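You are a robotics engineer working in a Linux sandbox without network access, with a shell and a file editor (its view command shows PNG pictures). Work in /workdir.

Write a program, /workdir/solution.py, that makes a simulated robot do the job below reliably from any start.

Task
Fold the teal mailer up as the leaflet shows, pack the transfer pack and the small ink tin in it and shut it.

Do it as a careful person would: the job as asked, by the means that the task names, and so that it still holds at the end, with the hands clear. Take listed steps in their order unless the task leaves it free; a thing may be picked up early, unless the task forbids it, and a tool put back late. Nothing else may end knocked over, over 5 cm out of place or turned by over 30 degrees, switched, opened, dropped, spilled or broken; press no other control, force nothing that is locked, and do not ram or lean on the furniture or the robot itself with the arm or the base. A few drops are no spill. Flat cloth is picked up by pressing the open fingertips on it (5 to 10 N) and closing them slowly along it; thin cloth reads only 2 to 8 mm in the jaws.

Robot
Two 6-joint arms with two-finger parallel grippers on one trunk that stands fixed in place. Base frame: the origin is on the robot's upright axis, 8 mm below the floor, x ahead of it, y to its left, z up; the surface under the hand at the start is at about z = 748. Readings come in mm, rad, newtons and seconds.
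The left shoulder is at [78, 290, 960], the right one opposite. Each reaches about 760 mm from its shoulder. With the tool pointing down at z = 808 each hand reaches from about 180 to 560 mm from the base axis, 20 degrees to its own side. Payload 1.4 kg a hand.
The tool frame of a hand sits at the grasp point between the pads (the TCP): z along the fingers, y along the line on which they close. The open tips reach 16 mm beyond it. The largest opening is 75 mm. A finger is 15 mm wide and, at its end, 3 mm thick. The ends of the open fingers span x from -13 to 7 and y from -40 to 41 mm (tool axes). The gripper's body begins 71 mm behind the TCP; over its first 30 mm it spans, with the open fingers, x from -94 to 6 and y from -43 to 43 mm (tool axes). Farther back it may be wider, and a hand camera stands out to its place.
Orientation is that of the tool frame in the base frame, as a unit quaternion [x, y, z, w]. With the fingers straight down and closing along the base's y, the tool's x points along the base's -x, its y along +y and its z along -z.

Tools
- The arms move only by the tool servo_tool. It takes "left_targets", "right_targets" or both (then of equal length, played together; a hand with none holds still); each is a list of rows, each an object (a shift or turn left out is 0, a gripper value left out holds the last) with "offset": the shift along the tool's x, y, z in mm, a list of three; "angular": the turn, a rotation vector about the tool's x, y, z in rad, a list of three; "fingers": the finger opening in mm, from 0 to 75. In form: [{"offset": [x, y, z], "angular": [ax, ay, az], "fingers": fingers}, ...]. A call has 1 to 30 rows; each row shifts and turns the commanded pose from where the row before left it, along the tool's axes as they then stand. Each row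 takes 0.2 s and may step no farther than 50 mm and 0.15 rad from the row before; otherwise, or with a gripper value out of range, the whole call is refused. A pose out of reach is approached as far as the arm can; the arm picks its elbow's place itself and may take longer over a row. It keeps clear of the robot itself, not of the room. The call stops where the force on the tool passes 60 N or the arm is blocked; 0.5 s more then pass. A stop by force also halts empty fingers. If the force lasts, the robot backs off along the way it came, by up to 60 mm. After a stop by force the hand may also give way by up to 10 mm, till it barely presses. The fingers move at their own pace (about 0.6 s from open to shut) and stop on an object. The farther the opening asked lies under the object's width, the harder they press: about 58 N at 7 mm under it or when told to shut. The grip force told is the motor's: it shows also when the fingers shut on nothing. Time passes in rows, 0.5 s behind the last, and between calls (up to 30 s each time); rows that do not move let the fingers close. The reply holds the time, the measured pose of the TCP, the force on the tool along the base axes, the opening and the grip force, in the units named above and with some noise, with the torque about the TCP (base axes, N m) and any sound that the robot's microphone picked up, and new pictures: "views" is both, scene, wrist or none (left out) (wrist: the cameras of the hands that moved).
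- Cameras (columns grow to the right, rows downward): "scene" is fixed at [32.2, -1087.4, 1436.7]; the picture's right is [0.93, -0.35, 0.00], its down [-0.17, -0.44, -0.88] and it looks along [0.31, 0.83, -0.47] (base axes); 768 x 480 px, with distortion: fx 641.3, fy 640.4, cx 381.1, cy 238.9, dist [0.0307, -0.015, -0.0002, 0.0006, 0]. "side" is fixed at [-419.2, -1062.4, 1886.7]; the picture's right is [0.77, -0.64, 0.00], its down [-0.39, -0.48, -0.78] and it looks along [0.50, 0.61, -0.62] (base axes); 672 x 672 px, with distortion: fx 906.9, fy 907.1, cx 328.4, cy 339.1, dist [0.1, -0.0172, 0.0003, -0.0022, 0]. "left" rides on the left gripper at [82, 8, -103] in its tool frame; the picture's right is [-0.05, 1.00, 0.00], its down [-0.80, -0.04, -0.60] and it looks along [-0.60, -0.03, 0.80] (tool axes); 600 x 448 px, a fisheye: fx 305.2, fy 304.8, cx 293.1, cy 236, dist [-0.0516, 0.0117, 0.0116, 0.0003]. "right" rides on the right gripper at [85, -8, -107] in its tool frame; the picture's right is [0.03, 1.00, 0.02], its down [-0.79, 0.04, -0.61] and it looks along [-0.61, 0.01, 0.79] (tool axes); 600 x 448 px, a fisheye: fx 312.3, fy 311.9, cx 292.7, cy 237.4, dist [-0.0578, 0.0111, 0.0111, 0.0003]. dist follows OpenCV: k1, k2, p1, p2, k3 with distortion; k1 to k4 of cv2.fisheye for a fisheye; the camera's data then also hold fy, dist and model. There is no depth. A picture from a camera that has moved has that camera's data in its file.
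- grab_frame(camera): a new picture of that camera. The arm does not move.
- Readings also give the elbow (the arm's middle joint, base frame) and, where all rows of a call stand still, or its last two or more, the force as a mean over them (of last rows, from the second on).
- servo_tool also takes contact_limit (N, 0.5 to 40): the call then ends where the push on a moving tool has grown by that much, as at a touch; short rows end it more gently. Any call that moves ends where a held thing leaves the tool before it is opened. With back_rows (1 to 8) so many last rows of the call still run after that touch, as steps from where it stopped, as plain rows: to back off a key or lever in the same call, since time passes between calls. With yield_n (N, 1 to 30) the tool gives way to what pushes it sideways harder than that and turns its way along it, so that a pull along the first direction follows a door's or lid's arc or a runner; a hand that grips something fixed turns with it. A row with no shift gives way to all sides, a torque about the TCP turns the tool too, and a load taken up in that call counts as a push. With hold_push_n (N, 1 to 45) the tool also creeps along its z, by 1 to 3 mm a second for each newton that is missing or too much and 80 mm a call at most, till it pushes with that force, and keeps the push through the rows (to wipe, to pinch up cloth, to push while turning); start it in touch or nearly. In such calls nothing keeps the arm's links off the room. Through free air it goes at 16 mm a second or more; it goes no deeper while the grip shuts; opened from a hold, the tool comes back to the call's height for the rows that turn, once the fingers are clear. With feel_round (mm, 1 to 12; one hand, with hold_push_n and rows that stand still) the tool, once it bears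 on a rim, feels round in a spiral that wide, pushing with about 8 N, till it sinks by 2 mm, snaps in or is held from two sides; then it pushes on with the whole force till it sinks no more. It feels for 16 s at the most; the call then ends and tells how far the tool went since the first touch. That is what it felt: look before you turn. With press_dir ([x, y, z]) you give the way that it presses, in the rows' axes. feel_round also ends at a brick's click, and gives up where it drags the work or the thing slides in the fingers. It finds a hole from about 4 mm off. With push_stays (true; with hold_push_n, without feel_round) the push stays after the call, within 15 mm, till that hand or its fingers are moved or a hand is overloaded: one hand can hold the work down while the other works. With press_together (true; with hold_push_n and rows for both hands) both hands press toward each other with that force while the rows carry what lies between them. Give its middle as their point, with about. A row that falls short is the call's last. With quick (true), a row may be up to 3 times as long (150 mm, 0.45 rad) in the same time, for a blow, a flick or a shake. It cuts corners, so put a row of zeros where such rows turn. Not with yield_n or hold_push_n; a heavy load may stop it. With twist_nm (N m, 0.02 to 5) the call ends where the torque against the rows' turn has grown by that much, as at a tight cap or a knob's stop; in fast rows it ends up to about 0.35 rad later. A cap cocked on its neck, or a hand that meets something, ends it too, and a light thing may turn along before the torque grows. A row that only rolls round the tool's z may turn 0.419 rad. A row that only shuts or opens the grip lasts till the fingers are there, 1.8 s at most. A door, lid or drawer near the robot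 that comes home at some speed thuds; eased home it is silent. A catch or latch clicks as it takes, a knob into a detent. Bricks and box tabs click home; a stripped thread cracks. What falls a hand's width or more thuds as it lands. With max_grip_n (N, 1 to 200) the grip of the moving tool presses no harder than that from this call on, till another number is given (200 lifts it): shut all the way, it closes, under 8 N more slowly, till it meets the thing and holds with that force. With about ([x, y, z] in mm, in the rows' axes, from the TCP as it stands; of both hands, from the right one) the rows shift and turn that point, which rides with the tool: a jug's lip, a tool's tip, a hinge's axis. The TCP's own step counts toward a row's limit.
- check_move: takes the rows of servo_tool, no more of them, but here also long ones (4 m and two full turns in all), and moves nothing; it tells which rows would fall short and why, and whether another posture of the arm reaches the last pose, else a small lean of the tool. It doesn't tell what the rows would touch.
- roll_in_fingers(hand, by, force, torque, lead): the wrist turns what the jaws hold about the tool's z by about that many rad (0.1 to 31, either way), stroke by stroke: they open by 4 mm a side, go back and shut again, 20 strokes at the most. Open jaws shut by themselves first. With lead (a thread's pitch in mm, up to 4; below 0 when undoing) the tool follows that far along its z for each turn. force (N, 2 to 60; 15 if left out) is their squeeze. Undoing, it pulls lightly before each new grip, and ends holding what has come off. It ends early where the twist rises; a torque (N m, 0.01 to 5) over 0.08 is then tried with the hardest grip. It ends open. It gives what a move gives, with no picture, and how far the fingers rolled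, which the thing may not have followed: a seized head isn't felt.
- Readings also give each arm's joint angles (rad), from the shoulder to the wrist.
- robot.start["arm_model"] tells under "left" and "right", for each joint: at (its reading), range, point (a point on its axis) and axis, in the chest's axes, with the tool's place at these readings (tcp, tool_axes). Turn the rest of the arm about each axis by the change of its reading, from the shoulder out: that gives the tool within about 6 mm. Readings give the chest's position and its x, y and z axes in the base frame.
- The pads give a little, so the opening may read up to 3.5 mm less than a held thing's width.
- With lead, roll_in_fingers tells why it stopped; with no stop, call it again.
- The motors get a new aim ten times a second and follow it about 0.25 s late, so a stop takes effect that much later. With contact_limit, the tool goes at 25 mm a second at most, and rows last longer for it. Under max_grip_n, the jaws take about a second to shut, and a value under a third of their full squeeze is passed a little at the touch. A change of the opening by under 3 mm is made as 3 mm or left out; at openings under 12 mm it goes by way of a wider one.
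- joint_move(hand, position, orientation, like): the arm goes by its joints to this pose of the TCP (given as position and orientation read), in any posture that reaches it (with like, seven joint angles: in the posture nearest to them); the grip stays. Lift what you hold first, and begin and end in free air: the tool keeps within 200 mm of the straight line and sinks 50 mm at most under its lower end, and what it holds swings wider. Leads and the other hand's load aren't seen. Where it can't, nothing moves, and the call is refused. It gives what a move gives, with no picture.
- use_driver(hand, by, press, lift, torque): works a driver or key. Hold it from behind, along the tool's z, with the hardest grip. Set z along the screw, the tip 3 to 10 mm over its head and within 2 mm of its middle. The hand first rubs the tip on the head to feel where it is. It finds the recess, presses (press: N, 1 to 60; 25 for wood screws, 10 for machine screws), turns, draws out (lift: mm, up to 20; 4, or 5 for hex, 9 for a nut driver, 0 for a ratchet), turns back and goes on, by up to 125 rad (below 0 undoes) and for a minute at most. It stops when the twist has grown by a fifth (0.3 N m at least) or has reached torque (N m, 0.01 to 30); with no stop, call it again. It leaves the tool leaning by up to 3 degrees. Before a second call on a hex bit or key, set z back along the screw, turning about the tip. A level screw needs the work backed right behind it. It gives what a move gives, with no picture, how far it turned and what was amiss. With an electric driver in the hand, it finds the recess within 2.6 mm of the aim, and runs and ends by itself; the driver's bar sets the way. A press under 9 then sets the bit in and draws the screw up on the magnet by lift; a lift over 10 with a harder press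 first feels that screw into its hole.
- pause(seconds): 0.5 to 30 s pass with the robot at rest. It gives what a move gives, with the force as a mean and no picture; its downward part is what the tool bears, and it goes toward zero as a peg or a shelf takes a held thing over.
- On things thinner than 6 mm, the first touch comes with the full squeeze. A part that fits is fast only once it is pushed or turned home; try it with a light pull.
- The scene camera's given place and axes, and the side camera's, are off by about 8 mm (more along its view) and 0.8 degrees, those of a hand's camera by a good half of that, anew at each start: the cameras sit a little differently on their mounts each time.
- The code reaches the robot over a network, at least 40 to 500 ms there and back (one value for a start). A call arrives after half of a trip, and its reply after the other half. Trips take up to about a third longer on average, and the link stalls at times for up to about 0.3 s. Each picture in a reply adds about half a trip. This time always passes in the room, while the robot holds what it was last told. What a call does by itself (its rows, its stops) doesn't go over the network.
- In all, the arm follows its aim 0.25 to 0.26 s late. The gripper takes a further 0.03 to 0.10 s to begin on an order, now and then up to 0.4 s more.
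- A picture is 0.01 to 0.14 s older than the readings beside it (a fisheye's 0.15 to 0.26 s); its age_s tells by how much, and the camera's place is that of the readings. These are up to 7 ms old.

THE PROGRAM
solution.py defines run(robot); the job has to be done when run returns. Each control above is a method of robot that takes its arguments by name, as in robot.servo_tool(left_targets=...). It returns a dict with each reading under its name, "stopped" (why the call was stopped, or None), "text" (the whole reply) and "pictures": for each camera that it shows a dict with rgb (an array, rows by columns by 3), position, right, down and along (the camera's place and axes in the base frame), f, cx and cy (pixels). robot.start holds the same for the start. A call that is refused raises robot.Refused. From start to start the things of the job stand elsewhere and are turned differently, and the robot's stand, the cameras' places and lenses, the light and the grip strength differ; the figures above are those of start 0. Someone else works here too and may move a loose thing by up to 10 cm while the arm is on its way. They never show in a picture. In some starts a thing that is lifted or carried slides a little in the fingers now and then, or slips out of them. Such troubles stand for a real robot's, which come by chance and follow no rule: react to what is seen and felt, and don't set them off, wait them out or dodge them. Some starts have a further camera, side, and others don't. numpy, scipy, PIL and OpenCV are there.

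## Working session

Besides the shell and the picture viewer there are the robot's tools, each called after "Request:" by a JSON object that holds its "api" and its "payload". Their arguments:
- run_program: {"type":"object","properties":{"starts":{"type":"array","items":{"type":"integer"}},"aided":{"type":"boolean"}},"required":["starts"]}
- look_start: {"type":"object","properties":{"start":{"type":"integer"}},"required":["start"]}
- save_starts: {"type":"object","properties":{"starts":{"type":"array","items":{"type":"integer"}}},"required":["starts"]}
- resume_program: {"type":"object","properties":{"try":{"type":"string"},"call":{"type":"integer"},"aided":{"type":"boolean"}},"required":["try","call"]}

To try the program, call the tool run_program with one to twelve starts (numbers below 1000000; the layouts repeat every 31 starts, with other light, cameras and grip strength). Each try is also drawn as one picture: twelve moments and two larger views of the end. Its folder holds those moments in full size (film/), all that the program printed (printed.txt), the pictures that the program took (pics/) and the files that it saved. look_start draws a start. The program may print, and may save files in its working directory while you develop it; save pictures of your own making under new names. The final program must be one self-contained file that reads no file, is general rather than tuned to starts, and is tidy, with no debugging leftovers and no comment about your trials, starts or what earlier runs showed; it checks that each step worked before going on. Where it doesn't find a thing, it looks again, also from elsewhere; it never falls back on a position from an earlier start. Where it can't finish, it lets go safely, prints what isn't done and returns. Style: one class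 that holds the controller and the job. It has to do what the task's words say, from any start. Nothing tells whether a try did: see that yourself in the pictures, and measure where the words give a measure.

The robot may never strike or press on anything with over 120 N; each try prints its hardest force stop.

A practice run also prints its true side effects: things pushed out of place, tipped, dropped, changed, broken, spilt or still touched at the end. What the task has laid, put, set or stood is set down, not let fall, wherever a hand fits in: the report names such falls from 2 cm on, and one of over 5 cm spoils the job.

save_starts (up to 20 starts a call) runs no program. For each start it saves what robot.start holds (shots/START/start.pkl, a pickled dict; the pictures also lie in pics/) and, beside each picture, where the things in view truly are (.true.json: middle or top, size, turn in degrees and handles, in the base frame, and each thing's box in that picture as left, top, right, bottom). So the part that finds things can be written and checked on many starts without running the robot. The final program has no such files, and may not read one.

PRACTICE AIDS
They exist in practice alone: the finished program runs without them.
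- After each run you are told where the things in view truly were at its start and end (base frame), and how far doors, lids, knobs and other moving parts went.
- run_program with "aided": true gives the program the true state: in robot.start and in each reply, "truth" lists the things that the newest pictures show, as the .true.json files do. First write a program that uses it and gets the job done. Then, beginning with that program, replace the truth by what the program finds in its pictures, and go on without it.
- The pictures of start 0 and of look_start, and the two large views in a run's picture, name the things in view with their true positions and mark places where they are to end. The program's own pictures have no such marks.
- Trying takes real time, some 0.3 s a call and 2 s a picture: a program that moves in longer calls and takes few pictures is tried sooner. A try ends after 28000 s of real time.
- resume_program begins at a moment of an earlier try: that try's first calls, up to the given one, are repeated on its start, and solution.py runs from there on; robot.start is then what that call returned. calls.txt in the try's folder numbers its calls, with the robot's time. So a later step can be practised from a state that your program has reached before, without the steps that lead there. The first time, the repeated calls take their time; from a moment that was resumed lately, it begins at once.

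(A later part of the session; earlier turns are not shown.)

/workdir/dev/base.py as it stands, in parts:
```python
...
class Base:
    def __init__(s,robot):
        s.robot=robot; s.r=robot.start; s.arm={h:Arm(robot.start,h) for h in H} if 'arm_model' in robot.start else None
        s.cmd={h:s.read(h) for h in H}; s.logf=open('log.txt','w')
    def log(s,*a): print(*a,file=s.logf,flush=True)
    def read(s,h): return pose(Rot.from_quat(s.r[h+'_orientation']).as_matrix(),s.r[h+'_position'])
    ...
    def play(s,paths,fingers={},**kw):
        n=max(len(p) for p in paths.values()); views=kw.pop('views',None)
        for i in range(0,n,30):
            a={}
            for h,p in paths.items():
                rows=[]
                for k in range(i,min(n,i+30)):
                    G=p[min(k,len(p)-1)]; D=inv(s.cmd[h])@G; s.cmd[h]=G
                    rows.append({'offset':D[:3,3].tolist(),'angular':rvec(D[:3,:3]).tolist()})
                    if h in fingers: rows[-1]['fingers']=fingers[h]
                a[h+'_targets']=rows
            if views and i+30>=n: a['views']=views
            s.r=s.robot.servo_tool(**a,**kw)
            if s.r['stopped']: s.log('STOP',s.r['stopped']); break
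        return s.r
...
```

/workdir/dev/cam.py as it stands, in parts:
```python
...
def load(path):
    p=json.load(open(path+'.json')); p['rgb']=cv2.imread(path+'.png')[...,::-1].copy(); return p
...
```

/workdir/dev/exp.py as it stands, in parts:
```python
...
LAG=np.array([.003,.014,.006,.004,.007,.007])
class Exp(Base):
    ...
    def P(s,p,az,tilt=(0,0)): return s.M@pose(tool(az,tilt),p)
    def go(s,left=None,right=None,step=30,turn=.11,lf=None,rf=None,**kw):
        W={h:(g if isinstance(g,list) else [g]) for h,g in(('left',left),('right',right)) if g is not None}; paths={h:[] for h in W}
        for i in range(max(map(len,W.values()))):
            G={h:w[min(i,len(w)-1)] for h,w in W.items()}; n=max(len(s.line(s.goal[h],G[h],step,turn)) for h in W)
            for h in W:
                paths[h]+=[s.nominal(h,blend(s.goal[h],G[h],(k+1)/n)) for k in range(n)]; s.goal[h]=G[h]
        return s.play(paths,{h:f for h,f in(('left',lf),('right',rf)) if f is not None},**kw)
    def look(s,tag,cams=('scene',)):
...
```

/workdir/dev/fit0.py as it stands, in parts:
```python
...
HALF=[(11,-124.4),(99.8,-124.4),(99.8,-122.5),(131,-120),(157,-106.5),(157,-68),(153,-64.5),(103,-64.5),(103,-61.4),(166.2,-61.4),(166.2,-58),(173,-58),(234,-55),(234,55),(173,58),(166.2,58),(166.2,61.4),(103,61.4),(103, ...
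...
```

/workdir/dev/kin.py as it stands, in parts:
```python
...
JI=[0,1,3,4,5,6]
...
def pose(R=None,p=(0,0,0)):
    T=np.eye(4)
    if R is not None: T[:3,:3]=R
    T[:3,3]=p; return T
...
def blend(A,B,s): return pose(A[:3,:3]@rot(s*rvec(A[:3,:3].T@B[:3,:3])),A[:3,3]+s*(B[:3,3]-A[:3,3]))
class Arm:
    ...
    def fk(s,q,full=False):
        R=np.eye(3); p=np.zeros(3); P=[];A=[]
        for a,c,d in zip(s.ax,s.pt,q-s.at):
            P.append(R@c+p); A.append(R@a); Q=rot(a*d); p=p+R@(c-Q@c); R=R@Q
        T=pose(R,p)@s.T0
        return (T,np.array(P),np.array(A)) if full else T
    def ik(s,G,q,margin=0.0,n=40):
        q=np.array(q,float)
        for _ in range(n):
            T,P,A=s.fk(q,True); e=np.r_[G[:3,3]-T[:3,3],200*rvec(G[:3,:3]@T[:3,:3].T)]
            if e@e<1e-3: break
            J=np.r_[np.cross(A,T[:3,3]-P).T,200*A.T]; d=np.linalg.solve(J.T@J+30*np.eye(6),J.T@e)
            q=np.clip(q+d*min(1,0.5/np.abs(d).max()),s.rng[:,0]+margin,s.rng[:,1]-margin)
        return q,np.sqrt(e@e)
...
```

```bash
cd /workdir; cat > L <<'E'
#!/bin/bash
d=$(ls -d /workdir/runs/* | sort | tail -1); echo $d; cat $d/log.txt; tail -5 $d/printed.txt; cp $d/m.png /workdir/v/m.png
E
chmod +x L; ./L
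```

```text
/workdir/runs/006_start8
push |  | box[ 0. -1. -0.] yaw-82 tilt0 l[-50.3  -1.3   0.9] F[-6. -2. 13.] r[244.9  -0.6  -0.2] F[5. 1. 5.]
t8 z5 | Ro=1 | box[ 0. -1. -0.] yaw-82 tilt0 l[-50.3  -1.4   0.9] F[-6. -3. 14.] r[235.   -0.4   4.7] F[ 2.  2. -1.]
t8 z15 | Ro=4 Rt=2 Ri=2 | box[ 1.  0. -0.] yaw-82 tilt0 l[-50.2  -1.4   0.9] F[-5. -2. 11.] r[234.4  -0.6  13. ] F[ 1. -0. -2.]
t8 z35 | Ro=8 Rt=7 Ri=7 | box[ 1.  0. -0.] yaw-82 tilt0 l[-50.2  -1.4   0.9] F[-5. -2. 13.] r[229.2  -0.6  33.9] F[ 3. -0. -1.]
t8 z65 | Ro=1 | box[ 1.  0. -0.] yaw-82 tilt0 l[-50.1  -1.3   0.9] F[-5. -2. 13.] r[190.7  -0.8  65. ] F[ 1. -1. -2.]
push | Ro=1 | box[ 1.  0. -0.] yaw-82 tilt0 l[-50.   -1.2   0.9] F[-6. -2. 12.] r[217.2   2.2  11. ] F[3. 2. 2.]
t30 z5 | Ro=1 | box[ 1.  0. -0.] yaw-82 tilt0 l[-50.   -1.3   0.9] F[-6. -2. 12.] r[215.8   0.5  11.8] F[ 4.  1. -1.]
t30 z15 | Ro=4 Rt=2 Ri=2 | box[ 1.  0. -0.] yaw-82 tilt0 l[-50.   -1.2   0.9] F[-6. -1. 12.] r[215.3   0.3  23. ] F[ 3.  1. -1.]
t30 z35 | Ro=8 Rt=7 Ri=6 | box[ 1.  0. -0.] yaw-82 tilt0 l[-50.   -1.2   0.9] F[-6. -2. 12.] r[210.9   0.3  40.9] F[ 4.  2. -1.]
t30 z65 | Ro=10 Rt=31 Ri=15 | box[ 1.  0. -0.] yaw-82 tilt0 l[-50.   -1.2   0.9] F[-6. -2. 13.] r[186.    0.4  71.6] F[ 4.  1. -1.]
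up | Ro=40 Rt=66 Ri=11 | box[ 1.  0. -0.] yaw-82 tilt0 l[-49.9  -1.2   0.9] F[-6. -2. 12.] r[108.8   1.1 104.8] F[ 1. -0. -1.]
rel | Ro=14 Rt=32 Ri=1 | box[ 1.  0. -0.] yaw-82 tilt0 l[-49.8  -1.2   0.9] F[-6. -2. 11.] r[234.2  -0.7 116.9] F[-2. -4. -0.]
10s | Ro=14 Rt=32 Ri=1 | box[ 1.  0. -0.] yaw-82 tilt0 l[-49.7  -1.2   0.9] F[-5. -2. 13.] r[234.3  -0.7 117. ] F[-1. -3. -0.]
```

View /workdir/v/m.png

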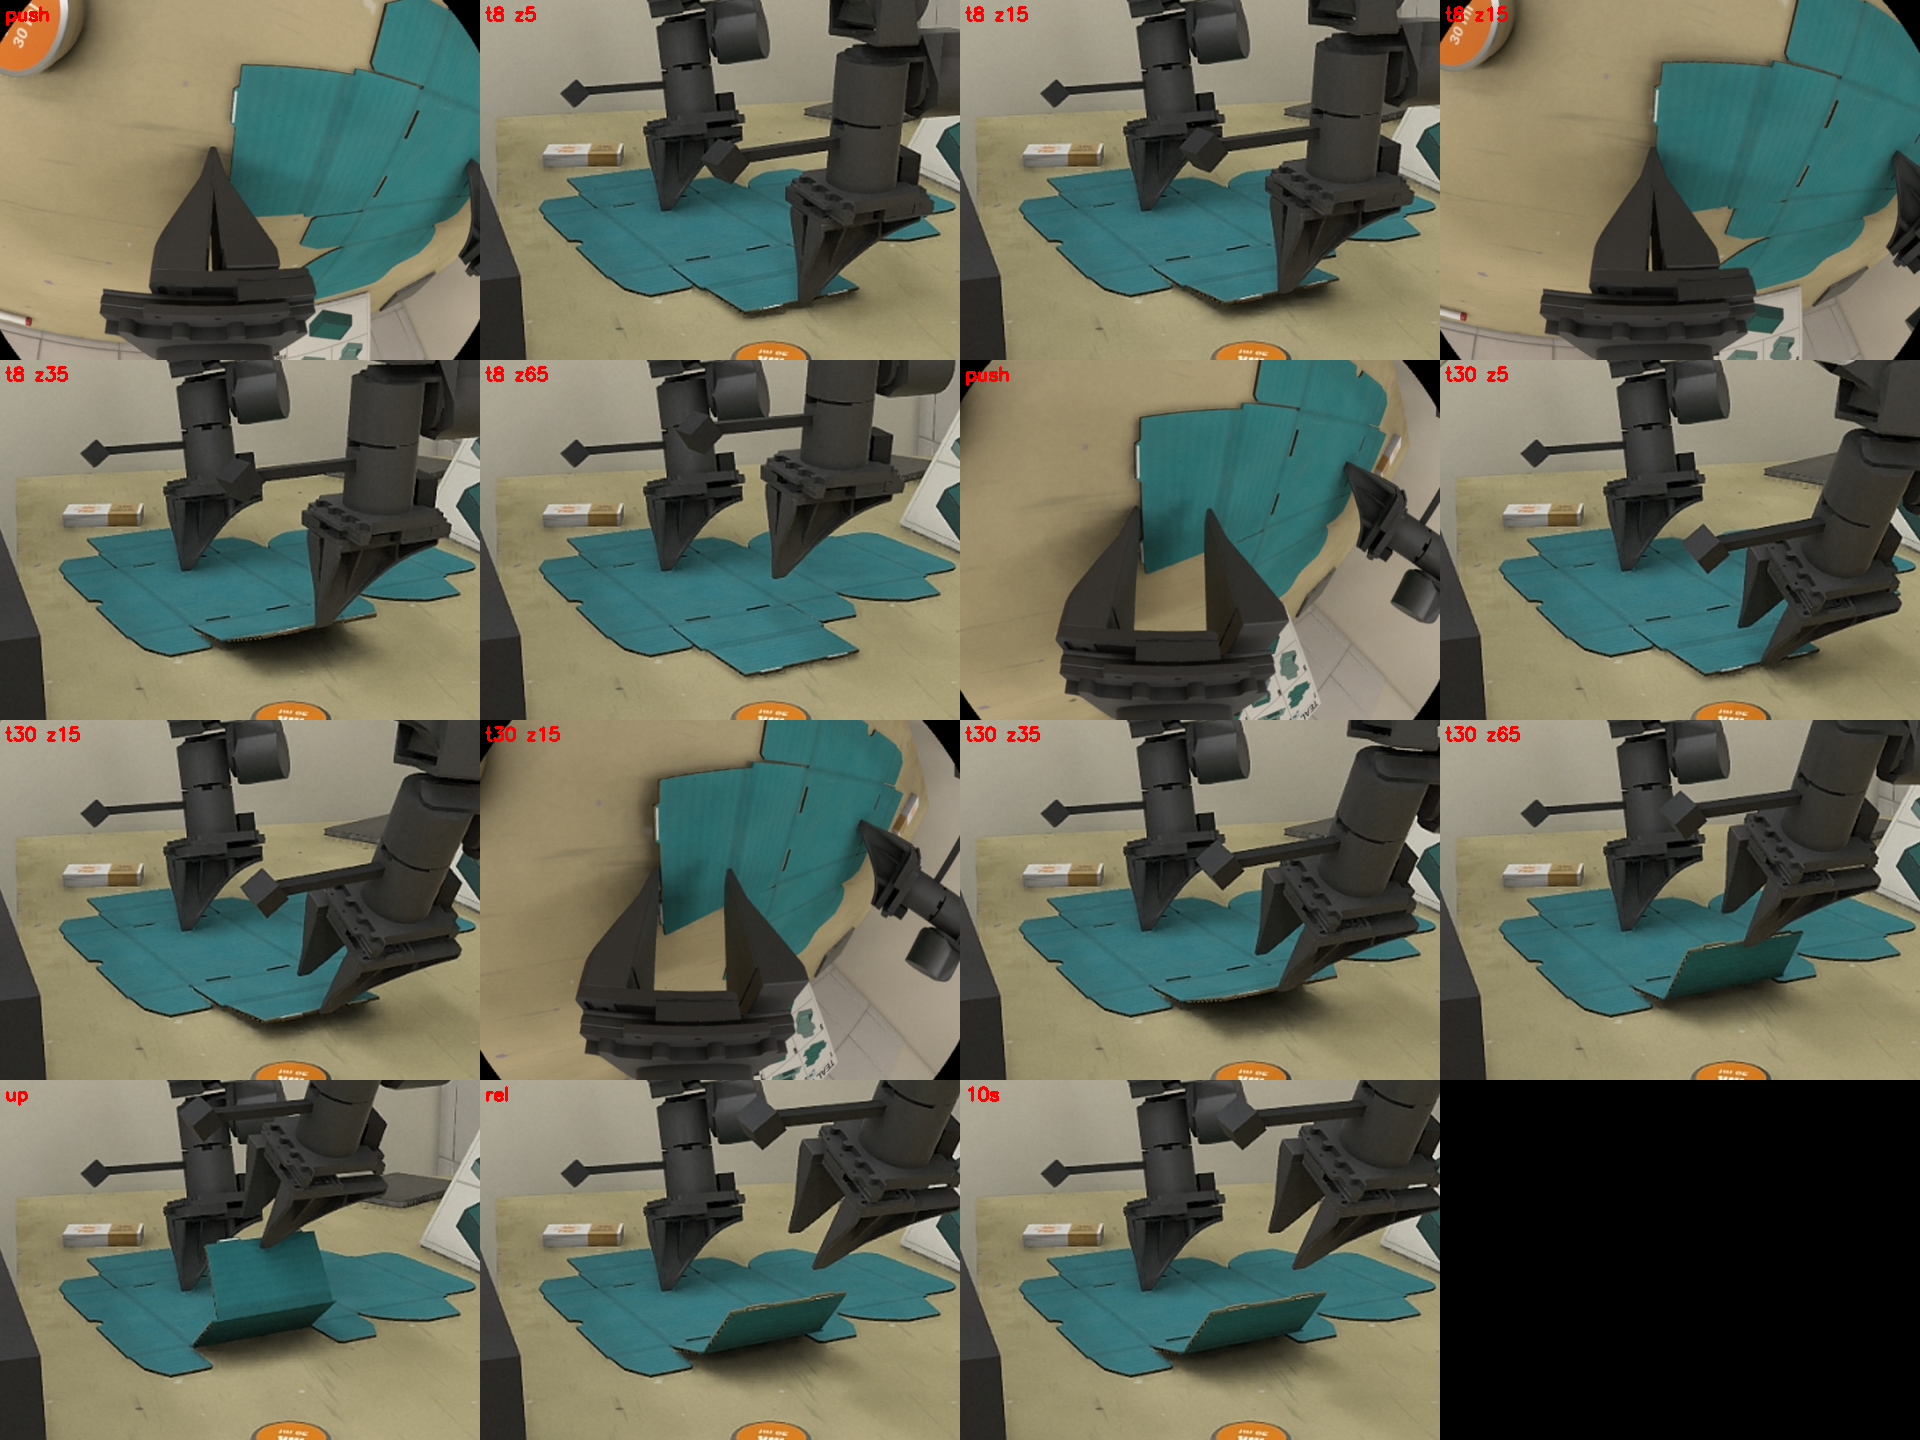

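```bash
cd /workdir
cat > solution.py <<'E'
import sys; sys.path.insert(0,'/workdir/dev')
from exp import *
def run(robot):
    s=Exp(robot,'004_start8'); P=s.P
    Q=lambda x,z,op=40,t=30:P([x,-87,z],-90,(0,t))@pose(None,[0,op/2,0])
    A=lambda a,r,off=0,op=40,t=30:Q(99.8+r*np.cos(a*D)+off*np.sin(a*D),r*np.sin(a*D)-off*np.cos(a*D),op,t)
    s.go(P([-40,-90,40],-90,(0,-15)),Q(170,40),lf=0,rf=40)
    s.go(P([-40,-90,-20],-90,(0,-15)),Q(165,-2),step=10)
    s.go(right=[Q(151,-2)]+[A(a,50) for a in(10,25,40,60)],step=4); s.look('60')
    s.go(right=[A(30,60),Q(175,20)],step=10); s.look('rel')
    for m in(90,90,120,150,170):
        s.go(right=[Q(180,10,0)],rf=0)
        s.go(right=[A(a,42,4,0) for a in range(20,m+1,10)],step=10); s.look(str(m))
        s.go(right=[A(a,45,4,0) for a in range(m,20,-20)]+[Q(175,20,0)],step=20); s.look('rel')
    s.r=robot.pause(seconds=30); s.look('30s')
    s.go(right=[A(30,80,0,0),A(90,80,0,0),A(150,80,0,0)]+[A(a,48,-4,0,0) for a in range(150,44,-15)],step=20); s.look('back45')
    s.go(right=[A(120,60,0,0,0),A(120,90,0,0,0)]); s.look('rel')
E
```

```text
(no output)
```

Request:
{"api": "run_program", "payload": {"starts": [8], "aided": true}}

```text
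start 8: the program ran to its end; ended at 83 s after 37 calls; force stops 0; side effects: order box front is still touched; picture: runs/007_start8/film.png
truly, at the start (base frame, mm): teal mailer middle [378.0, -43.0, 740.0], turned -82.0 degrees; transfer pack middle [332.0, 269.0, 748.0], turned -17.0 degrees; teal mailer inside top [382.0, -43.0, 742.0], turned -82.0 degrees; small ink tin middle [333.0, -390.0, 749.0], turned 147.0 degrees; teal mailer left wall top middle [356.0, 125.0, 740.0], turned to 0.0 degrees (shut 90.0, open 0.0); teal mailer left outer wall middle [361.0, 90.0, 740.0], turned to 0.0 degrees (shut 90.0, open 0.0); teal mailer left inner wall middle [352.0, 159.0, 740.0], turned to 0.0 degrees (shut 90.0, open 0.0); teal mailer left front ear middle [271.0, 71.0, 740.0], turned to -0.0 degrees (shut 90.0, open 0.0); teal mailer right front ear middle [304.0, -182.0, 740.0], turned to -0.0 degrees (shut 90.0, open 0.0); teal mailer left back ear middle [453.0, 95.0, 740.0], turned to 0.0 degrees (shut 90.0, open 0.0); teal mailer front wall middle [286.0, -56.0, 740.0], turned to 0.0 degrees (shut 90.0, open 0.0); teal mailer right outer wall middle [396.0, -177.0, 740.0], turned to 0.0 degrees (shut 90.0, open 0.0); teal mailer right wall top middle [401.0, -212.0, 740.0], turned to 0.0 degrees (shut 90.0, open 0.0); teal mailer right inner wall middle [405.0, -246.0, 740.0], turned to 0.0 degrees (shut 90.0, open 0.0); teal mailer back wall middle [471.0, -31.0, 740.0], turned to -0.0 degrees (shut 90.0, open 0.0); teal mailer right back ear middle [486.0, -158.0, 740.0], turned to 0.0 degrees (shut 90.0, open 0.0)
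truly, at the end (base frame, mm): teal mailer middle [379.0, -46.0, 741.0], turned -82.0 degrees; transfer pack middle [332.0, 269.0, 748.0], turned -17.0 degrees; teal mailer inside top [383.0, -45.0, 742.0], turned -82.0 degrees; small ink tin middle [333.0, -390.0, 749.0], turned 147.0 degrees; teal mailer front wall middle [287.0, -58.0, 740.0], turned to 0.0 degrees (shut 90.0, open 0.0); teal mailer left front ear middle [271.0, 68.0, 741.0], turned to 0.0 degrees (shut 90.0, open 0.0); teal mailer right front ear middle [305.0, -184.0, 741.0], turned to 0.0 degrees (shut 90.0, open 0.0); teal mailer left outer wall middle [361.0, 88.0, 741.0], turned to 0.0 degrees (shut 90.0, open 0.0); teal mailer right outer wall middle [397.0, -180.0, 741.0], turned to -0.0 degrees (shut 90.0, open 0.0); teal mailer left wall top middle [356.0, 122.0, 741.0], turned to -0.0 degrees (shut 90.0, open 0.0); teal mailer right wall top middle [401.0, -214.0, 741.0], turned to -0.0 degrees (shut 90.0, open 0.0); teal mailer left inner wall middle [351.0, 156.0, 741.0], turned to -0.0 degrees (shut 90.0, open 0.0); teal mailer back wall middle [471.0, -34.0, 741.0], turned to -0.0 degrees (shut 90.0, open 0.0); teal mailer right inner wall middle [406.0, -248.0, 741.0], turned to -0.0 degrees (shut 90.0, open 0.0); teal mailer left back ear middle [453.0, 93.0, 741.0], turned to -0.0 degrees (shut 90.0, open 0.0); teal mailer right back ear middle [487.0, -160.0, 741.0], turned to 0.0 degrees (shut 90.0, open 0.0)
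truly, parts that move: teal mailer left wall top turns from 90 (shut) to 0 (open) degrees: 0 at the start, 0 to 0 on the way, -0 at the end; teal mailer left outer wall turns from 90 (shut) to 0 (open) degrees: 0 at the start, 0 to 0 on the way, 0 at the end; teal mailer left inner wall turns from 90 (shut) to 0 (open) degrees: 0 at the start, 0 to 0 on the way, -0 at the end; teal mailer left front ear turns from 90 (shut) to 0 (open) degrees: -0 at the start, -0 to -0 on the way, 0 at the end; teal mailer right front ear turns from 90 (shut) to 0 (open) degrees: -0 at the start, -0 to -0 on the way, 0 at the end; teal mailer left back ear turns from 90 (shut) to 0 (open) degrees: 0 at the start, 0 to 0 on the way, -0 at the end; teal mailer front wall turns from 90 (shut) to 0 (open) degrees: 0 at the start, 0 to 0 on the way, 0 at the end; teal mailer right outer wall turns from 90 (shut) to 0 (open) degrees: 0 at the start, 0 to 0 on the way, -0 at the end
```

```bash
cd /workdir; ./L
```

```text
/workdir/runs/007_start8
60 |  | box[1. 0. 1.] yaw-82 tilt0 l[-40.5 -92.9   2.1] F[-8. -1. 18.] r[109.  -86.6  53.3] F[ 1. -1. -2.]
rel |  | box[1. 0. 1.] yaw-82 tilt0 l[-40.5 -92.9   2.1] F[-8. -1. 16.] r[157.3 -89.2  28.7] F[ 0. -0.  1.]
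90 |  | box[1. 0. 1.] yaw-82 tilt0 l[-40.2 -92.9   2.1] F[-7. -1. 17.] r[104.  -87.1  42.3] F[ 2.  2. -3.]
rel |  | box[1. 0. 1.] yaw-82 tilt0 l[-40.2 -92.9   2. ] F[-7. -1. 17.] r[175.6 -87.6  18.3] F[-1. -2.  1.]
90 |  | box[1. 0. 1.] yaw-82 tilt0 l[-39.8 -92.8   1.7] F[-7. -1. 16.] r[104.5 -87.   42. ] F[ 1.  2. -1.]
rel |  | box[1. 0. 1.] yaw-82 tilt0 l[-39.8 -92.8   1.7] F[-7. -1. 17.] r[178.2 -87.3  18.9] F[-1. -2.  1.]
120 |  | box[1. 0. 1.] yaw-82 tilt0 l[-39.6 -92.9   1.7] F[-7. -0. 17.] r[ 82.6 -88.2  39.4] F[ 1. -0.  3.]
rel |  | box[2. 0. 1.] yaw-82 tilt0 l[-39.5 -92.9   1.7] F[-8. -1. 17.] r[176.7 -88.5  17.3] F[-2. -2.  0.]
150 |  | box[2. 0. 1.] yaw-82 tilt0 l[-39.4 -92.9   1.7] F[-7. -1. 16.] r[ 67.1 -88.8  22.1] F[-1. -1.  2.]
rel |  | box[2. 0. 1.] yaw-82 tilt0 l[-39.3 -92.9   1.7] F[-8. -0. 17.] r[177.  -87.8  18.9] F[-2. -3.  2.]
170 |  | box[2. 0. 1.] yaw-82 tilt0 l[-39.3 -92.9   2.1] F[-7. -1. 17.] r[ 62.3 -89.6   9.2] F[ 2. -0.  1.]
rel |  | box[2. 0. 1.] yaw-82 tilt0 l[-39.2 -92.9   2.1] F[-8. -1. 16.] r[177.7 -88.5  19. ] F[-1. -1.  0.]
30s |  | box[3. 0. 1.] yaw-82 tilt0 l[-38.2 -93.    1.9] F[-7. -1. 15.] r[177.7 -88.5  19. ] F[-1. -1.  1.]
back45 |  | box[3. 0. 1.] yaw-82 tilt0 l[-38.  -93.    1.9] F[-8. -1. 16.] r[134.1 -86.7  38.1] F[-1.  1.  3.]
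rel |  | box[3. 0. 1.] yaw-82 tilt0 l[-38.  -93.    1.9] F[-7. -1. 17.] r[ 57.1 -88.2  79.1] F[ 1.  1. -2.]
```

```bash
cd /workdir; python3 - <<'E'
s=open('solution.py').read()
s=s.replace("Q(165,-2),step=10)","Q(165,-7),step=10); s.look('down',('right',))")
s=s.replace("s.go(right=[Q(151,-2)]+[A(a,50) for a in(10,25,40,60)],step=4)","s.go(right=Q(148,-4),step=4); s.look('push',('right',)); s.go(right=A(12,48),step=4); s.look('12',('right',)); s.go(right=[A(a,48) for a in(25,40,60)],step=4)")
open('solution.py','w').write(s)
E
```

```text
(no output)
```

Request:
{"api": "run_program", "payload": {"starts": [8], "aided": true}}

```text
start 8: the program ran to its end; ended at 85 s after 42 calls; force stops 0; side effects: order box front is still touched; picture: runs/008_start8/film.png
truly, at the start (base frame, mm): teal mailer middle [378.0, -43.0, 740.0], turned -82.0 degrees; transfer pack middle [332.0, 269.0, 748.0], turned -17.0 degrees; teal mailer inside top [382.0, -43.0, 742.0], turned -82.0 degrees; small ink tin middle [333.0, -390.0, 749.0], turned 147.0 degrees; teal mailer left wall top middle [356.0, 125.0, 740.0], turned to 0.0 degrees (shut 90.0, open 0.0); teal mailer left outer wall middle [361.0, 90.0, 740.0], turned to 0.0 degrees (shut 90.0, open 0.0); teal mailer left inner wall middle [352.0, 159.0, 740.0], turned to 0.0 degrees (shut 90.0, open 0.0); teal mailer left front ear middle [271.0, 71.0, 740.0], turned to -0.0 degrees (shut 90.0, open 0.0); teal mailer right front ear middle [304.0, -182.0, 740.0], turned to -0.0 degrees (shut 90.0, open 0.0); teal mailer left back ear middle [453.0, 95.0, 740.0], turned to 0.0 degrees (shut 90.0, open 0.0); teal mailer front wall middle [286.0, -56.0, 740.0], turned to 0.0 degrees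 (shut 90.0, open 0.0); teal mailer right outer wall middle [396.0, -177.0, 740.0], turned to 0.0 degrees (shut 90.0, open 0.0); teal mailer right wall top middle [401.0, -212.0, 740.0], turned to 0.0 degrees (shut 90.0, open 0.0); teal mailer right inner wall middle [405.0, -246.0, 740.0], turned to 0.0 degrees (shut 90.0, open 0.0); teal mailer back wall middle [471.0, -31.0, 740.0], turned to -0.0 degrees (shut 90.0, open 0.0); teal mailer right back ear middle [486.0, -158.0, 740.0], turned to 0.0 degrees (shut 90.0, open 0.0)
truly, at the end (base frame, mm): teal mailer middle [379.0, -47.0, 741.0], turned -82.0 degrees; transfer pack middle [332.0, 269.0, 748.0], turned -17.0 degrees; teal mailer inside top [383.0, -47.0, 742.0], turned -82.0 degrees; small ink tin middle [333.0, -390.0, 749.0], turned 147.0 degrees; teal mailer front wall middle [287.0, -60.0, 740.0], turned to 0.0 degrees (shut 90.0, open 0.0); teal mailer left front ear middle [271.0, 66.0, 741.0], turned to 0.0 degrees (shut 90.0, open 0.0); teal mailer right front ear middle [305.0, -186.0, 741.0], turned to 0.0 degrees (shut 90.0, open 0.0); teal mailer left outer wall middle [361.0, 86.0, 741.0], turned to 0.0 degrees (shut 90.0, open 0.0); teal mailer right outer wall middle [397.0, -181.0, 741.0], turned to -0.0 degrees (shut 90.0, open 0.0); teal mailer left wall top middle [356.0, 121.0, 741.0], turned to -0.0 degrees (shut 90.0, open 0.0); teal mailer right wall top middle [402.0, -216.0, 741.0], turned to -0.0 degrees (shut 90.0, open 0.0); teal mailer left inner wall middle [351.0, 155.0, 741.0], turned to -0.0 degrees (shut 90.0, open 0.0); teal mailer back wall middle [471.0, -35.0, 741.0], turned to -0.0 degrees (shut 90.0, open 0.0); teal mailer right inner wall middle [407.0,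 -250.0, 741.0], turned to -0.0 degrees (shut 90.0, open 0.0); teal mailer left back ear middle [453.0, 91.0, 741.0], turned to 0.0 degrees (shut 90.0, open 0.0); teal mailer right back ear middle [487.0, -161.0, 741.0], turned to 0.0 degrees (shut 90.0, open 0.0)
truly, parts that move: teal mailer left wall top turns from 90 (shut) to 0 (open) degrees: 0 at the start, 0 to 0 on the way, -0 at the end; teal mailer left outer wall turns from 90 (shut) to 0 (open) degrees: 0 at the start, 0 to 0 on the way, 0 at the end; teal mailer left inner wall turns from 90 (shut) to 0 (open) degrees: 0 at the start, 0 to 0 on the way, -0 at the end; teal mailer left front ear turns from 90 (shut) to 0 (open) degrees: -0 at the start, -0 to -0 on the way, 0 at the end; teal mailer right front ear turns from 90 (shut) to 0 (open) degrees: -0 at the start, -0 to -0 on the way, 0 at the end; teal mailer left back ear turns from 90 (shut) to 0 (open) degrees: 0 at the start, 0 to 0 on the way, 0 at the end; teal mailer front wall turns from 90 (shut) to 0 (open) degrees: 0 at the start, 0 to 0 on the way, 0 at the end; teal mailer right outer wall turns from 90 (shut) to 0 (open) degrees: 0 at the start, 0 to 0 on the way, -0 at the end
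```

```bash
cd /workdir; ./L
```

```text
/workdir/runs/008_start8
down |  | box[1. 0. 1.] yaw-82 tilt0 l[-40.3 -91.5   2.1] F[-7. -1. 17.] r[149.3 -88.   10.8] F[ 2. -1.  8.]
push |  | box[2. 0. 1.] yaw-82 tilt0 l[-40.  -91.5   2. ] F[-6. -0. 17.] r[147.2 -87.8  10.1] F[9. 2. 7.]
12 |  | box[2. 0. 1.] yaw-82 tilt0 l[-39.9 -91.5   2. ] F[-7.  1. 16.] r[132.2 -86.7  20.2] F[ 2.  1. -1.]
60 |  | box[2. 0. 1.] yaw-82 tilt0 l[-39.8 -91.5   2. ] F[-6.  0. 17.] r[107.8 -85.6  52. ] F[-1.  1. -1.]
rel |  | box[2. 0. 1.] yaw-82 tilt0 l[-39.3 -91.6   1.9] F[-7. -1. 17.] r[158.4 -88.6  28.2] F[-0. -1. -0.]
90 |  | box[2. 0. 1.] yaw-82 tilt0 l[-38.9 -91.5   1.9] F[-6. -0. 17.] r[103.5 -87.8  41.9] F[ 1.  2. -1.]
rel |  | box[2. 0. 1.] yaw-82 tilt0 l[-38.8 -91.5   1.9] F[-8. -1. 17.] r[175. -88.  19.] F[-0. -2.  1.]
90 |  | box[3. 0. 1.] yaw-82 tilt0 l[-38.8 -91.6   2.1] F[-6. -1. 16.] r[103.2 -88.5  42.8] F[-0. -0. -1.]
rel |  | box[3. 0. 1.] yaw-82 tilt0 l[-38.7 -91.6   2.1] F[-7.  0. 16.] r[176.1 -87.6  17.8] F[-2. -4.  1.]
120 |  | box[3. 0. 1.] yaw-82 tilt0 l[-38.5 -91.6   2.1] F[-6.  1. 17.] r[ 80.7 -86.7  40.8] F[1. 1. 2.]
rel |  | box[3. 0. 1.] yaw-82 tilt0 l[-38.4 -91.6   2.1] F[-6.  1. 16.] r[176.2 -87.1  18.3] F[-1. -3.  2.]
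150 |  | box[3. 0. 1.] yaw-82 tilt0 l[-38.2 -91.3   2. ] F[-5. -1. 16.] r[ 66.2 -87.9  22.8] F[ 0. -0.  0.]
rel |  | box[3. 0. 1.] yaw-82 tilt0 l[-38.1 -91.4   2. ] F[-7. -0. 16.] r[177.7 -87.7  17.7] F[-1. -0.  1.]
170 |  | box[3. 0. 1.] yaw-82 tilt0 l[-37.9 -91.4   2. ] F[-6. -1. 16.] r[ 61.3 -88.6   9.7] F[ 1. -0.  0.]
rel |  | box[4. 0. 1.] yaw-82 tilt0 l[-37.8 -91.4   2. ] F[-6. -0. 16.] r[178.2 -88.4  19.7] F[-1. -2.  0.]
30s |  | box[4. 0. 1.] yaw-82 tilt0 l[-36.9 -91.5   1.8] F[-5.  0. 15.] r[178.2 -88.3  19.7] F[-1. -2.  1.]
back45 |  | box[4. 0. 1.] yaw-82 tilt0 l[-36.7 -91.5   1.8] F[-6. -1. 16.] r[134.4 -84.7  38.7] F[ 0. -2.  2.]
rel |  | box[4. 0. 1.] yaw-82 tilt0 l[-36.6 -91.5   1.8] F[-6.  1. 16.] r[ 56.9 -86.2  79.3] F[ 1. -1. -2.]
```

View /workdir/v/m.png

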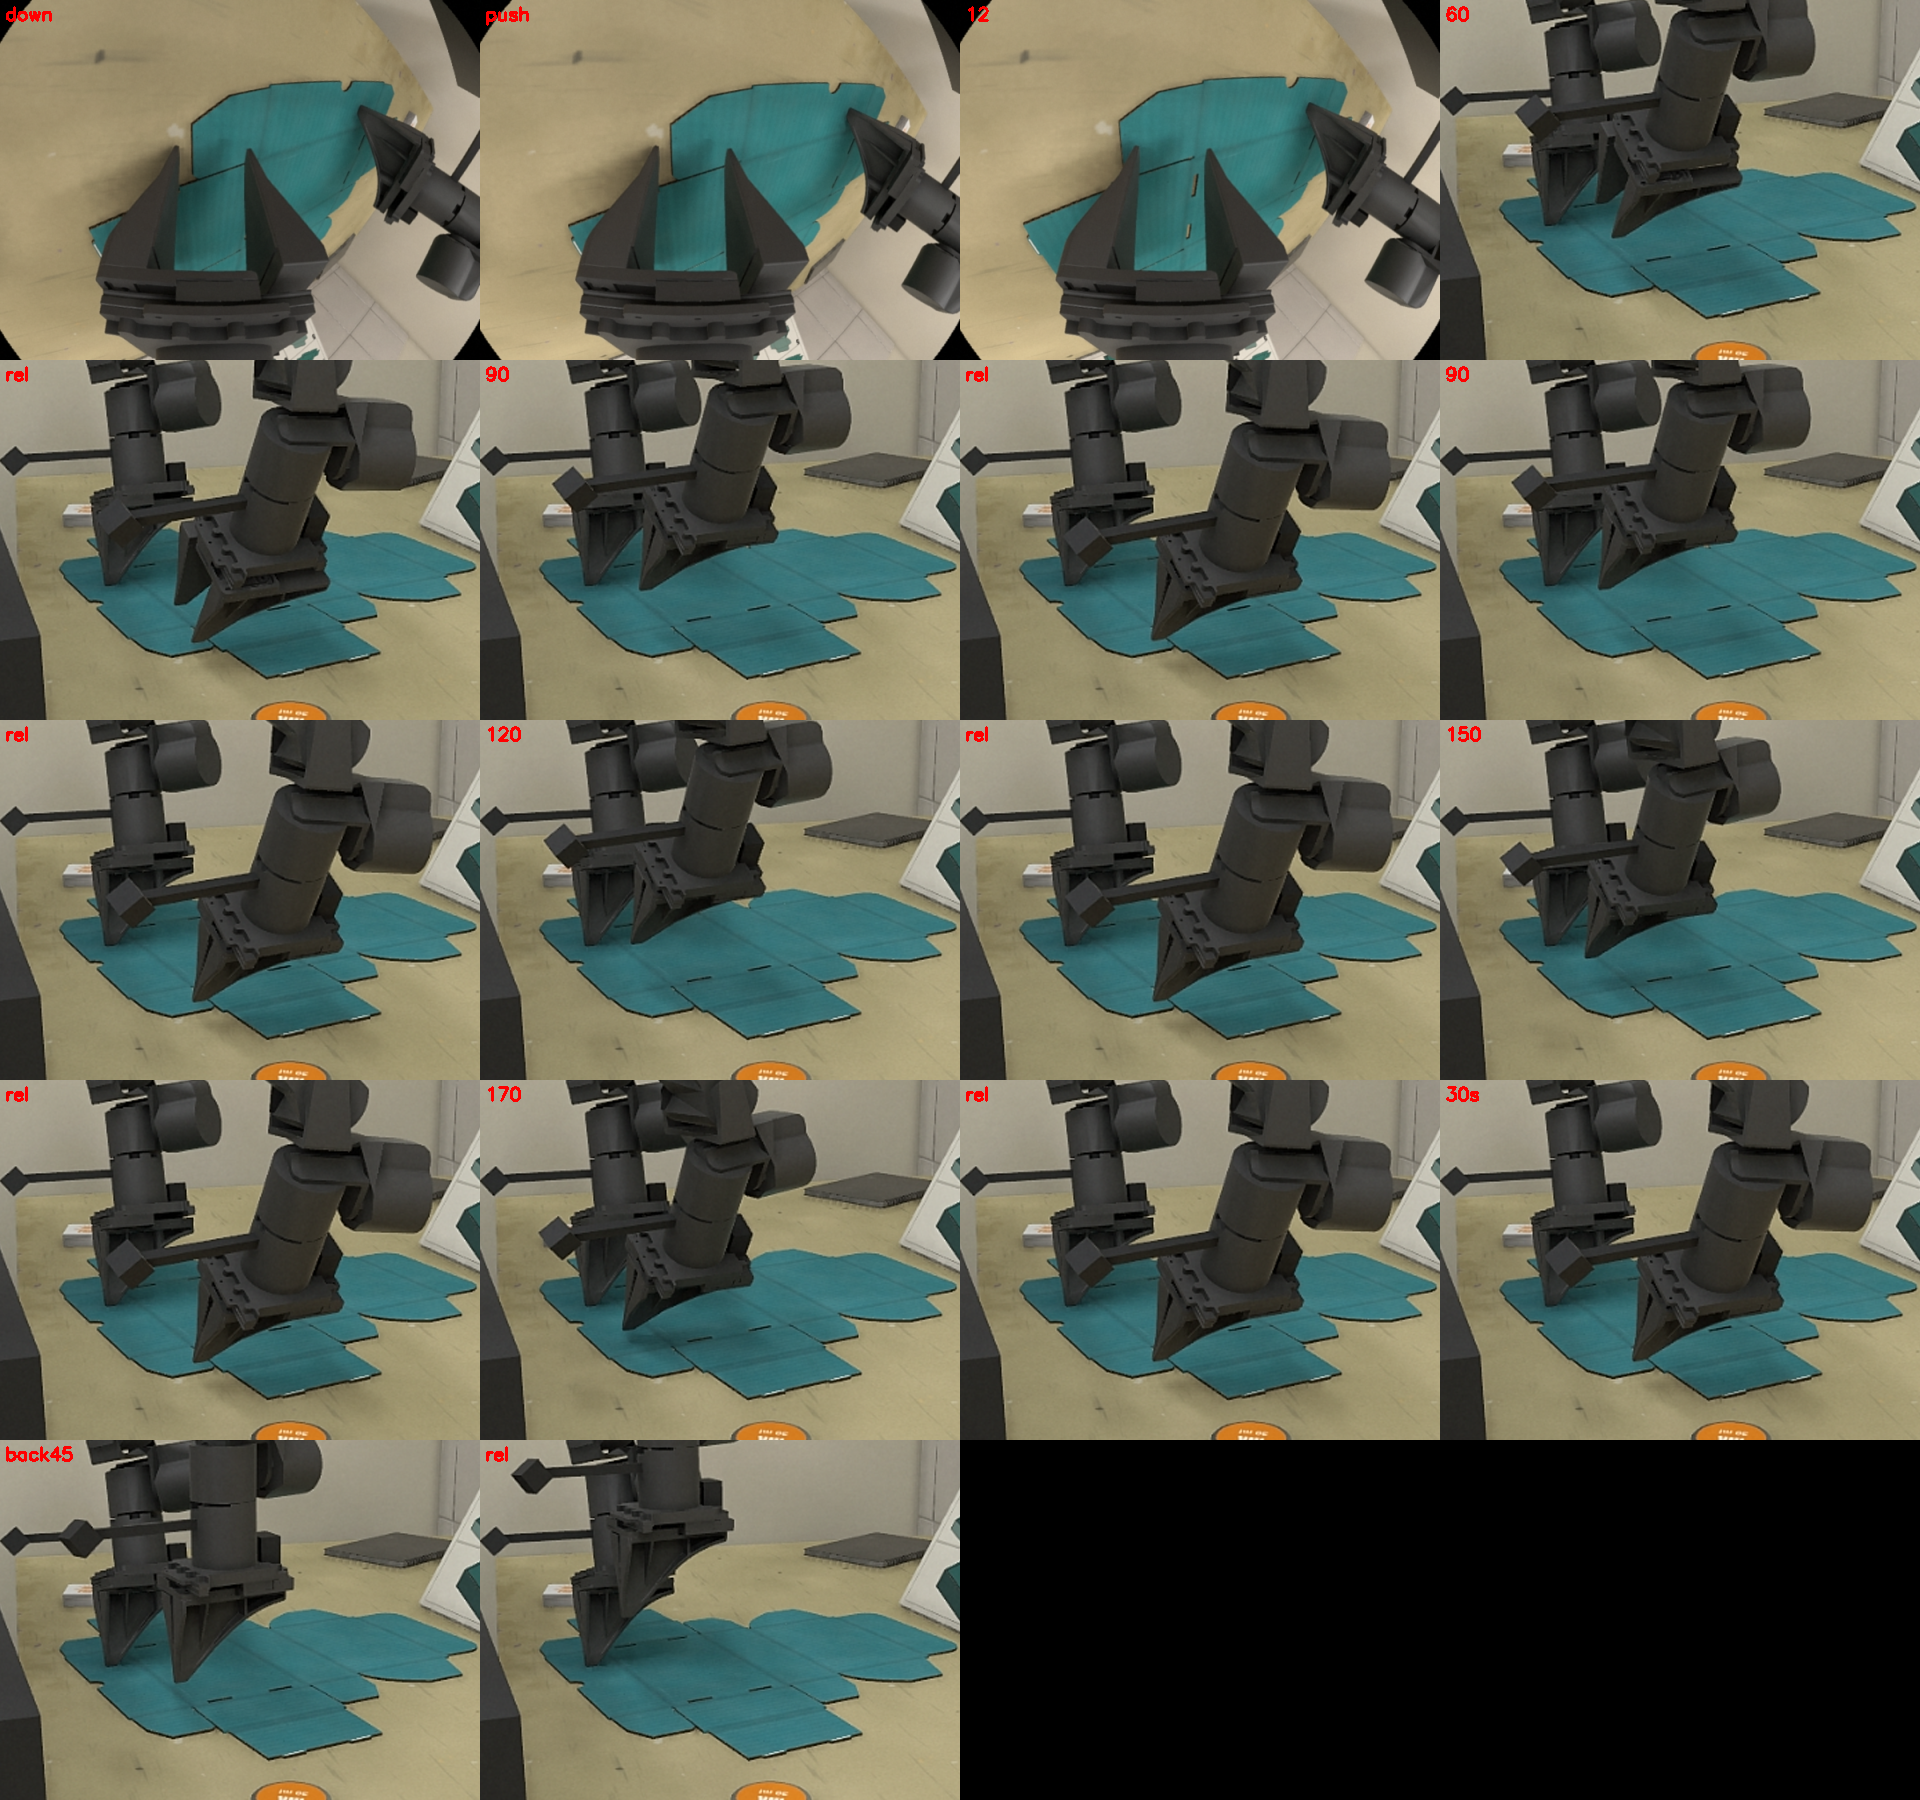

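```bash
cd /workdir; cat > dev/c4.py <<'E'
import sys,pickle
from kin import *
np.set_printoptions(suppress=True,linewidth=200,precision=3)
for run in sys.argv[1:]:
  st,data=pickle.load(open(f'runs/{run}/data.pkl','rb'))
  for h in('left','right'):
    arm=Arm(st,h); X=[];Y=[];S=[]; Dd=[d for d in data if d['h']==h]
    for i,d in enumerate(Dd):
        if i==0: continue
        r=d['r']; Tr=pose(Rot.from_quat(r[h+'_orientation']).as_matrix(),r[h+'_position']); q=arm.ik(Tr,np.array(r[h+'_joint angles'])[JI])[0]
        qc=arm.ik(d['cmd'],q)[0]; T,P,A=arm.fk(q,True); qp,_=arm.ik(blend(Dd[i-1]['cmd'],d['cmd'],0.9),qc)
        if q[2]<0.7: continue
        tau=np.cross(A,T[:3,3]-P)@r[h+'_contact_force']/1000+A@r[h+'_ft_torque']; X.append(q-qc);Y.append(tau);S.append(np.sign(qc-qp))
    X=np.array(X);Y=np.array(Y);S=np.array(S)
    print(run,h,'kp',np.array([np.polyfit(X[:,j],Y[:,j],1)[0] for j in range(6)]).round(1),'corr',np.array([np.corrcoef(X[:,j],Y[:,j])[0,1] for j in range(6)]))
    f=np.array([np.polyfit(S[:,j],X[:,j],1) for j in range(6)]).T; print('   lag',f[0],'bias',f[1],'res',(X-S*f[0]-f[1]).std(0))
E
python3 dev/c4.py 004_start8 004_start25
```

```text
004_start8 left kp [ 37.6 -16.5  40.7 -19.9   1.7   0.3] corr [ 0.388 -0.561  0.477 -0.217  0.093  0.02 ]
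   lag [-0.002 -0.011 -0.006 -0.004 -0.006 -0.006] bias [ 0.     0.002 -0.001 -0.001  0.002  0.001] res [0.002 0.006 0.009 0.007 0.003 0.003]
004_start8 right kp [-10.4 -10.8  58.4 -45.9   2.5  -0.6] corr [-0.106 -0.451  0.775 -0.636  0.133 -0.039]
   lag [-0.002 -0.011 -0.008 -0.005 -0.005 -0.005] bias [-0.001 -0.001 -0.     0.001  0.    -0.004] res [0.002 0.006 0.006 0.005 0.003 0.003]
004_start25 left kp [ 42.1 -14.8  55.4  15.4  -0.5  -1.7] corr [ 0.366 -0.414  0.395  0.11  -0.025 -0.1  ]
   lag [-0.003 -0.01  -0.003 -0.002 -0.006 -0.006] bias [-0.     0.006 -0.005  0.004  0.001  0.002] res [0.002 0.004 0.006 0.005 0.003 0.003]
004_start25 right kp [ 32.8 -11.   68.7 -15.   -1.3   5. ] corr [ 0.394 -0.431  0.698 -0.161 -0.07   0.319]
   lag [-0.003 -0.012 -0.006 -0.005 -0.005 -0.005] bias [-0.002 -0.002  0.002 -0.002 -0.002 -0.003] res [0.001 0.004 0.005 0.004 0.003 0.004]
```

```bash
cd /workdir; python3 - <<'E'
s=open('/workdir/dev/base.py').read()
s=s.replace("            if s.r['stopped']: s.log","            s.rec.append((dict(s.cmd),{k:v for k,v in s.r.items() if k not in('pictures','truth','text')})); pickle.dump(s.rec,open('rec.pkl','wb'))\n            if s.r['stopped']: s.log")
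s=s.replace("s.logf=open","s.rec=[]; s.logf=open")
open('/workdir/dev/base.py','w').write(s)
s=open('solution.py').read()
s=s.replace("s.go(right=Q(148,-4),step=4); s.look('push',('right',));","""s.go(right=Q(165,-1.5)); s.go(right=Q(146,-1.5),step=4); s.look('push',('right',));""")
s+='''
    s.go(left=P([-100,0,100],-90))
    for p in([0,0,0],[0,150,0]):
        p=np.array(p); s.go(right=P(p+[0,0,100],-90));s.go(right=P(p+[0,0,10],-90))
        for d in([0,0,-10],[0,0,-20],[0,0,-30],[10,0,-30],[-10,0,-30],[0,0,-30],[0,10,-30],[0,-10,-30],[0,0,-30],[0,0,-20],[0,0,-10],[0,0,10]):
            s.go(right=P(p+d,-90)); s.log(d,s.tip('right'),s.M[:3,:3].T@s.r['right_contact_force'])
'''
open('solution.py','w').write(s)
E
```

```text
(no output)
```

Request:
{"api": "run_program", "payload": {"starts": [8], "aided": true}}

```text
start 8: the program ran to its end; ended at 113 s after 72 calls; force stops 0; side effects: order box is still touched; picture: runs/009_start8/film.png
truly, at the start (base frame, mm): teal mailer middle [378.0, -43.0, 740.0], turned -82.0 degrees; transfer pack middle [332.0, 269.0, 748.0], turned -17.0 degrees; teal mailer inside top [382.0, -43.0, 742.0], turned -82.0 degrees; small ink tin middle [333.0, -390.0, 749.0], turned 147.0 degrees; teal mailer left wall top middle [356.0, 125.0, 740.0], turned to 0.0 degrees (shut 90.0, open 0.0); teal mailer left outer wall middle [361.0, 90.0, 740.0], turned to 0.0 degrees (shut 90.0, open 0.0); teal mailer left inner wall middle [352.0, 159.0, 740.0], turned to 0.0 degrees (shut 90.0, open 0.0); teal mailer left front ear middle [271.0, 71.0, 740.0], turned to -0.0 degrees (shut 90.0, open 0.0); teal mailer right front ear middle [304.0, -182.0, 740.0], turned to -0.0 degrees (shut 90.0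, open 0.0); teal mailer left back ear middle [453.0, 95.0, 740.0], turned to 0.0 degrees (shut 90.0, open 0.0); teal mailer front wall middle [286.0, -56.0, 740.0], turned to 0.0 degrees (shut 90.0, open 0.0); teal mailer right outer wall middle [396.0, -177.0, 740.0], turned to 0.0 degrees (shut 90.0, open 0.0); teal mailer right wall top middle [401.0, -212.0, 740.0], turned to 0.0 degrees (shut 90.0, open 0.0); teal mailer right inner wall middle [405.0, -246.0, 740.0], turned to 0.0 degrees (shut 90.0, open 0.0); teal mailer back wall middle [471.0, -31.0, 740.0], turned to -0.0 degrees (shut 90.0, open 0.0); teal mailer right back ear middle [486.0, -158.0, 740.0], turned to 0.0 degrees (shut 90.0, open 0.0)
truly, at the end (base frame, mm): teal mailer middle [380.0, -47.0, 740.0], turned -82.0 degrees; transfer pack middle [332.0, 269.0, 748.0], turned -17.0 degrees; teal mailer inside top [384.0, -46.0, 742.0], turned -82.0 degrees; small ink tin middle [333.0, -390.0, 749.0], turned 147.0 degrees; teal mailer back wall middle [473.0, -34.0, 741.0], turned to 0.0 degrees (shut 90.0, open 0.0); teal mailer right back ear middle [488.0, -161.0, 741.0], turned to 0.0 degrees (shut 90.0, open 0.0); teal mailer right outer wall middle [398.0, -180.0, 741.0], turned to 0.0 degrees (shut 90.0, open 0.0); teal mailer left outer wall middle [363.0, 87.0, 741.0], turned to 0.0 degrees (shut 90.0, open 0.0); teal mailer right wall top middle [403.0, -215.0, 741.0], turned to -0.0 degrees (shut 90.0, open 0.0); teal mailer left wall top middle [358.0, 122.0, 741.0], turned to -0.0 degrees (shut 90.0, open 0.0); teal mailer left front ear middle [273.0, 68.0, 741.0], turned to 0.0 degrees (shut 90.0, open 0.0); teal mailer front wall middle [288.0, -59.0, 741.0], turned to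 0.0 degrees (shut 90.0, open 0.0); teal mailer right front ear middle [304.0, -167.0, 766.0], turned to 69.4 degrees (shut 90.0, open 0.0); teal mailer left back ear middle [455.0, 92.0, 741.0], turned to 0.0 degrees (shut 90.0, open 0.0); teal mailer left inner wall middle [354.0, 156.0, 741.0], turned to -0.0 degrees (shut 90.0, open 0.0); teal mailer lid middle [563.0, -22.0, 741.0], turned to -0.0 degrees (shut 90.0, open 0.0)
truly, parts that move: teal mailer left wall top turns from 90 (shut) to 0 (open) degrees: 0 at the start, 0 to 0 on the way, -0 at the end; teal mailer left outer wall turns from 90 (shut) to 0 (open) degrees: 0 at the start, 0 to 0 on the way, 0 at the end; teal mailer left inner wall turns from 90 (shut) to 0 (open) degrees: 0 at the start, 0 to 0 on the way, -0 at the end; teal mailer left front ear turns from 90 (shut) to 0 (open) degrees: -0 at the start, -0 to -0 on the way, 0 at the end; teal mailer right front ear turns from 90 (shut) to 0 (open) degrees: -0 at the start, -0 to 170.7 on the way, 69.4 at the end; teal mailer left back ear turns from 90 (shut) to 0 (open) degrees: 0 at the start, 0 to 0 on the way, 0 at the end; teal mailer front wall turns from 90 (shut) to 0 (open) degrees: 0 at the start, 0 to 0 on the way, 0 at the end; teal mailer right outer wall turns from 90 (shut) to 0 (open) degrees: 0 at the start, 0 to 0 on the way, 0 at the end
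```

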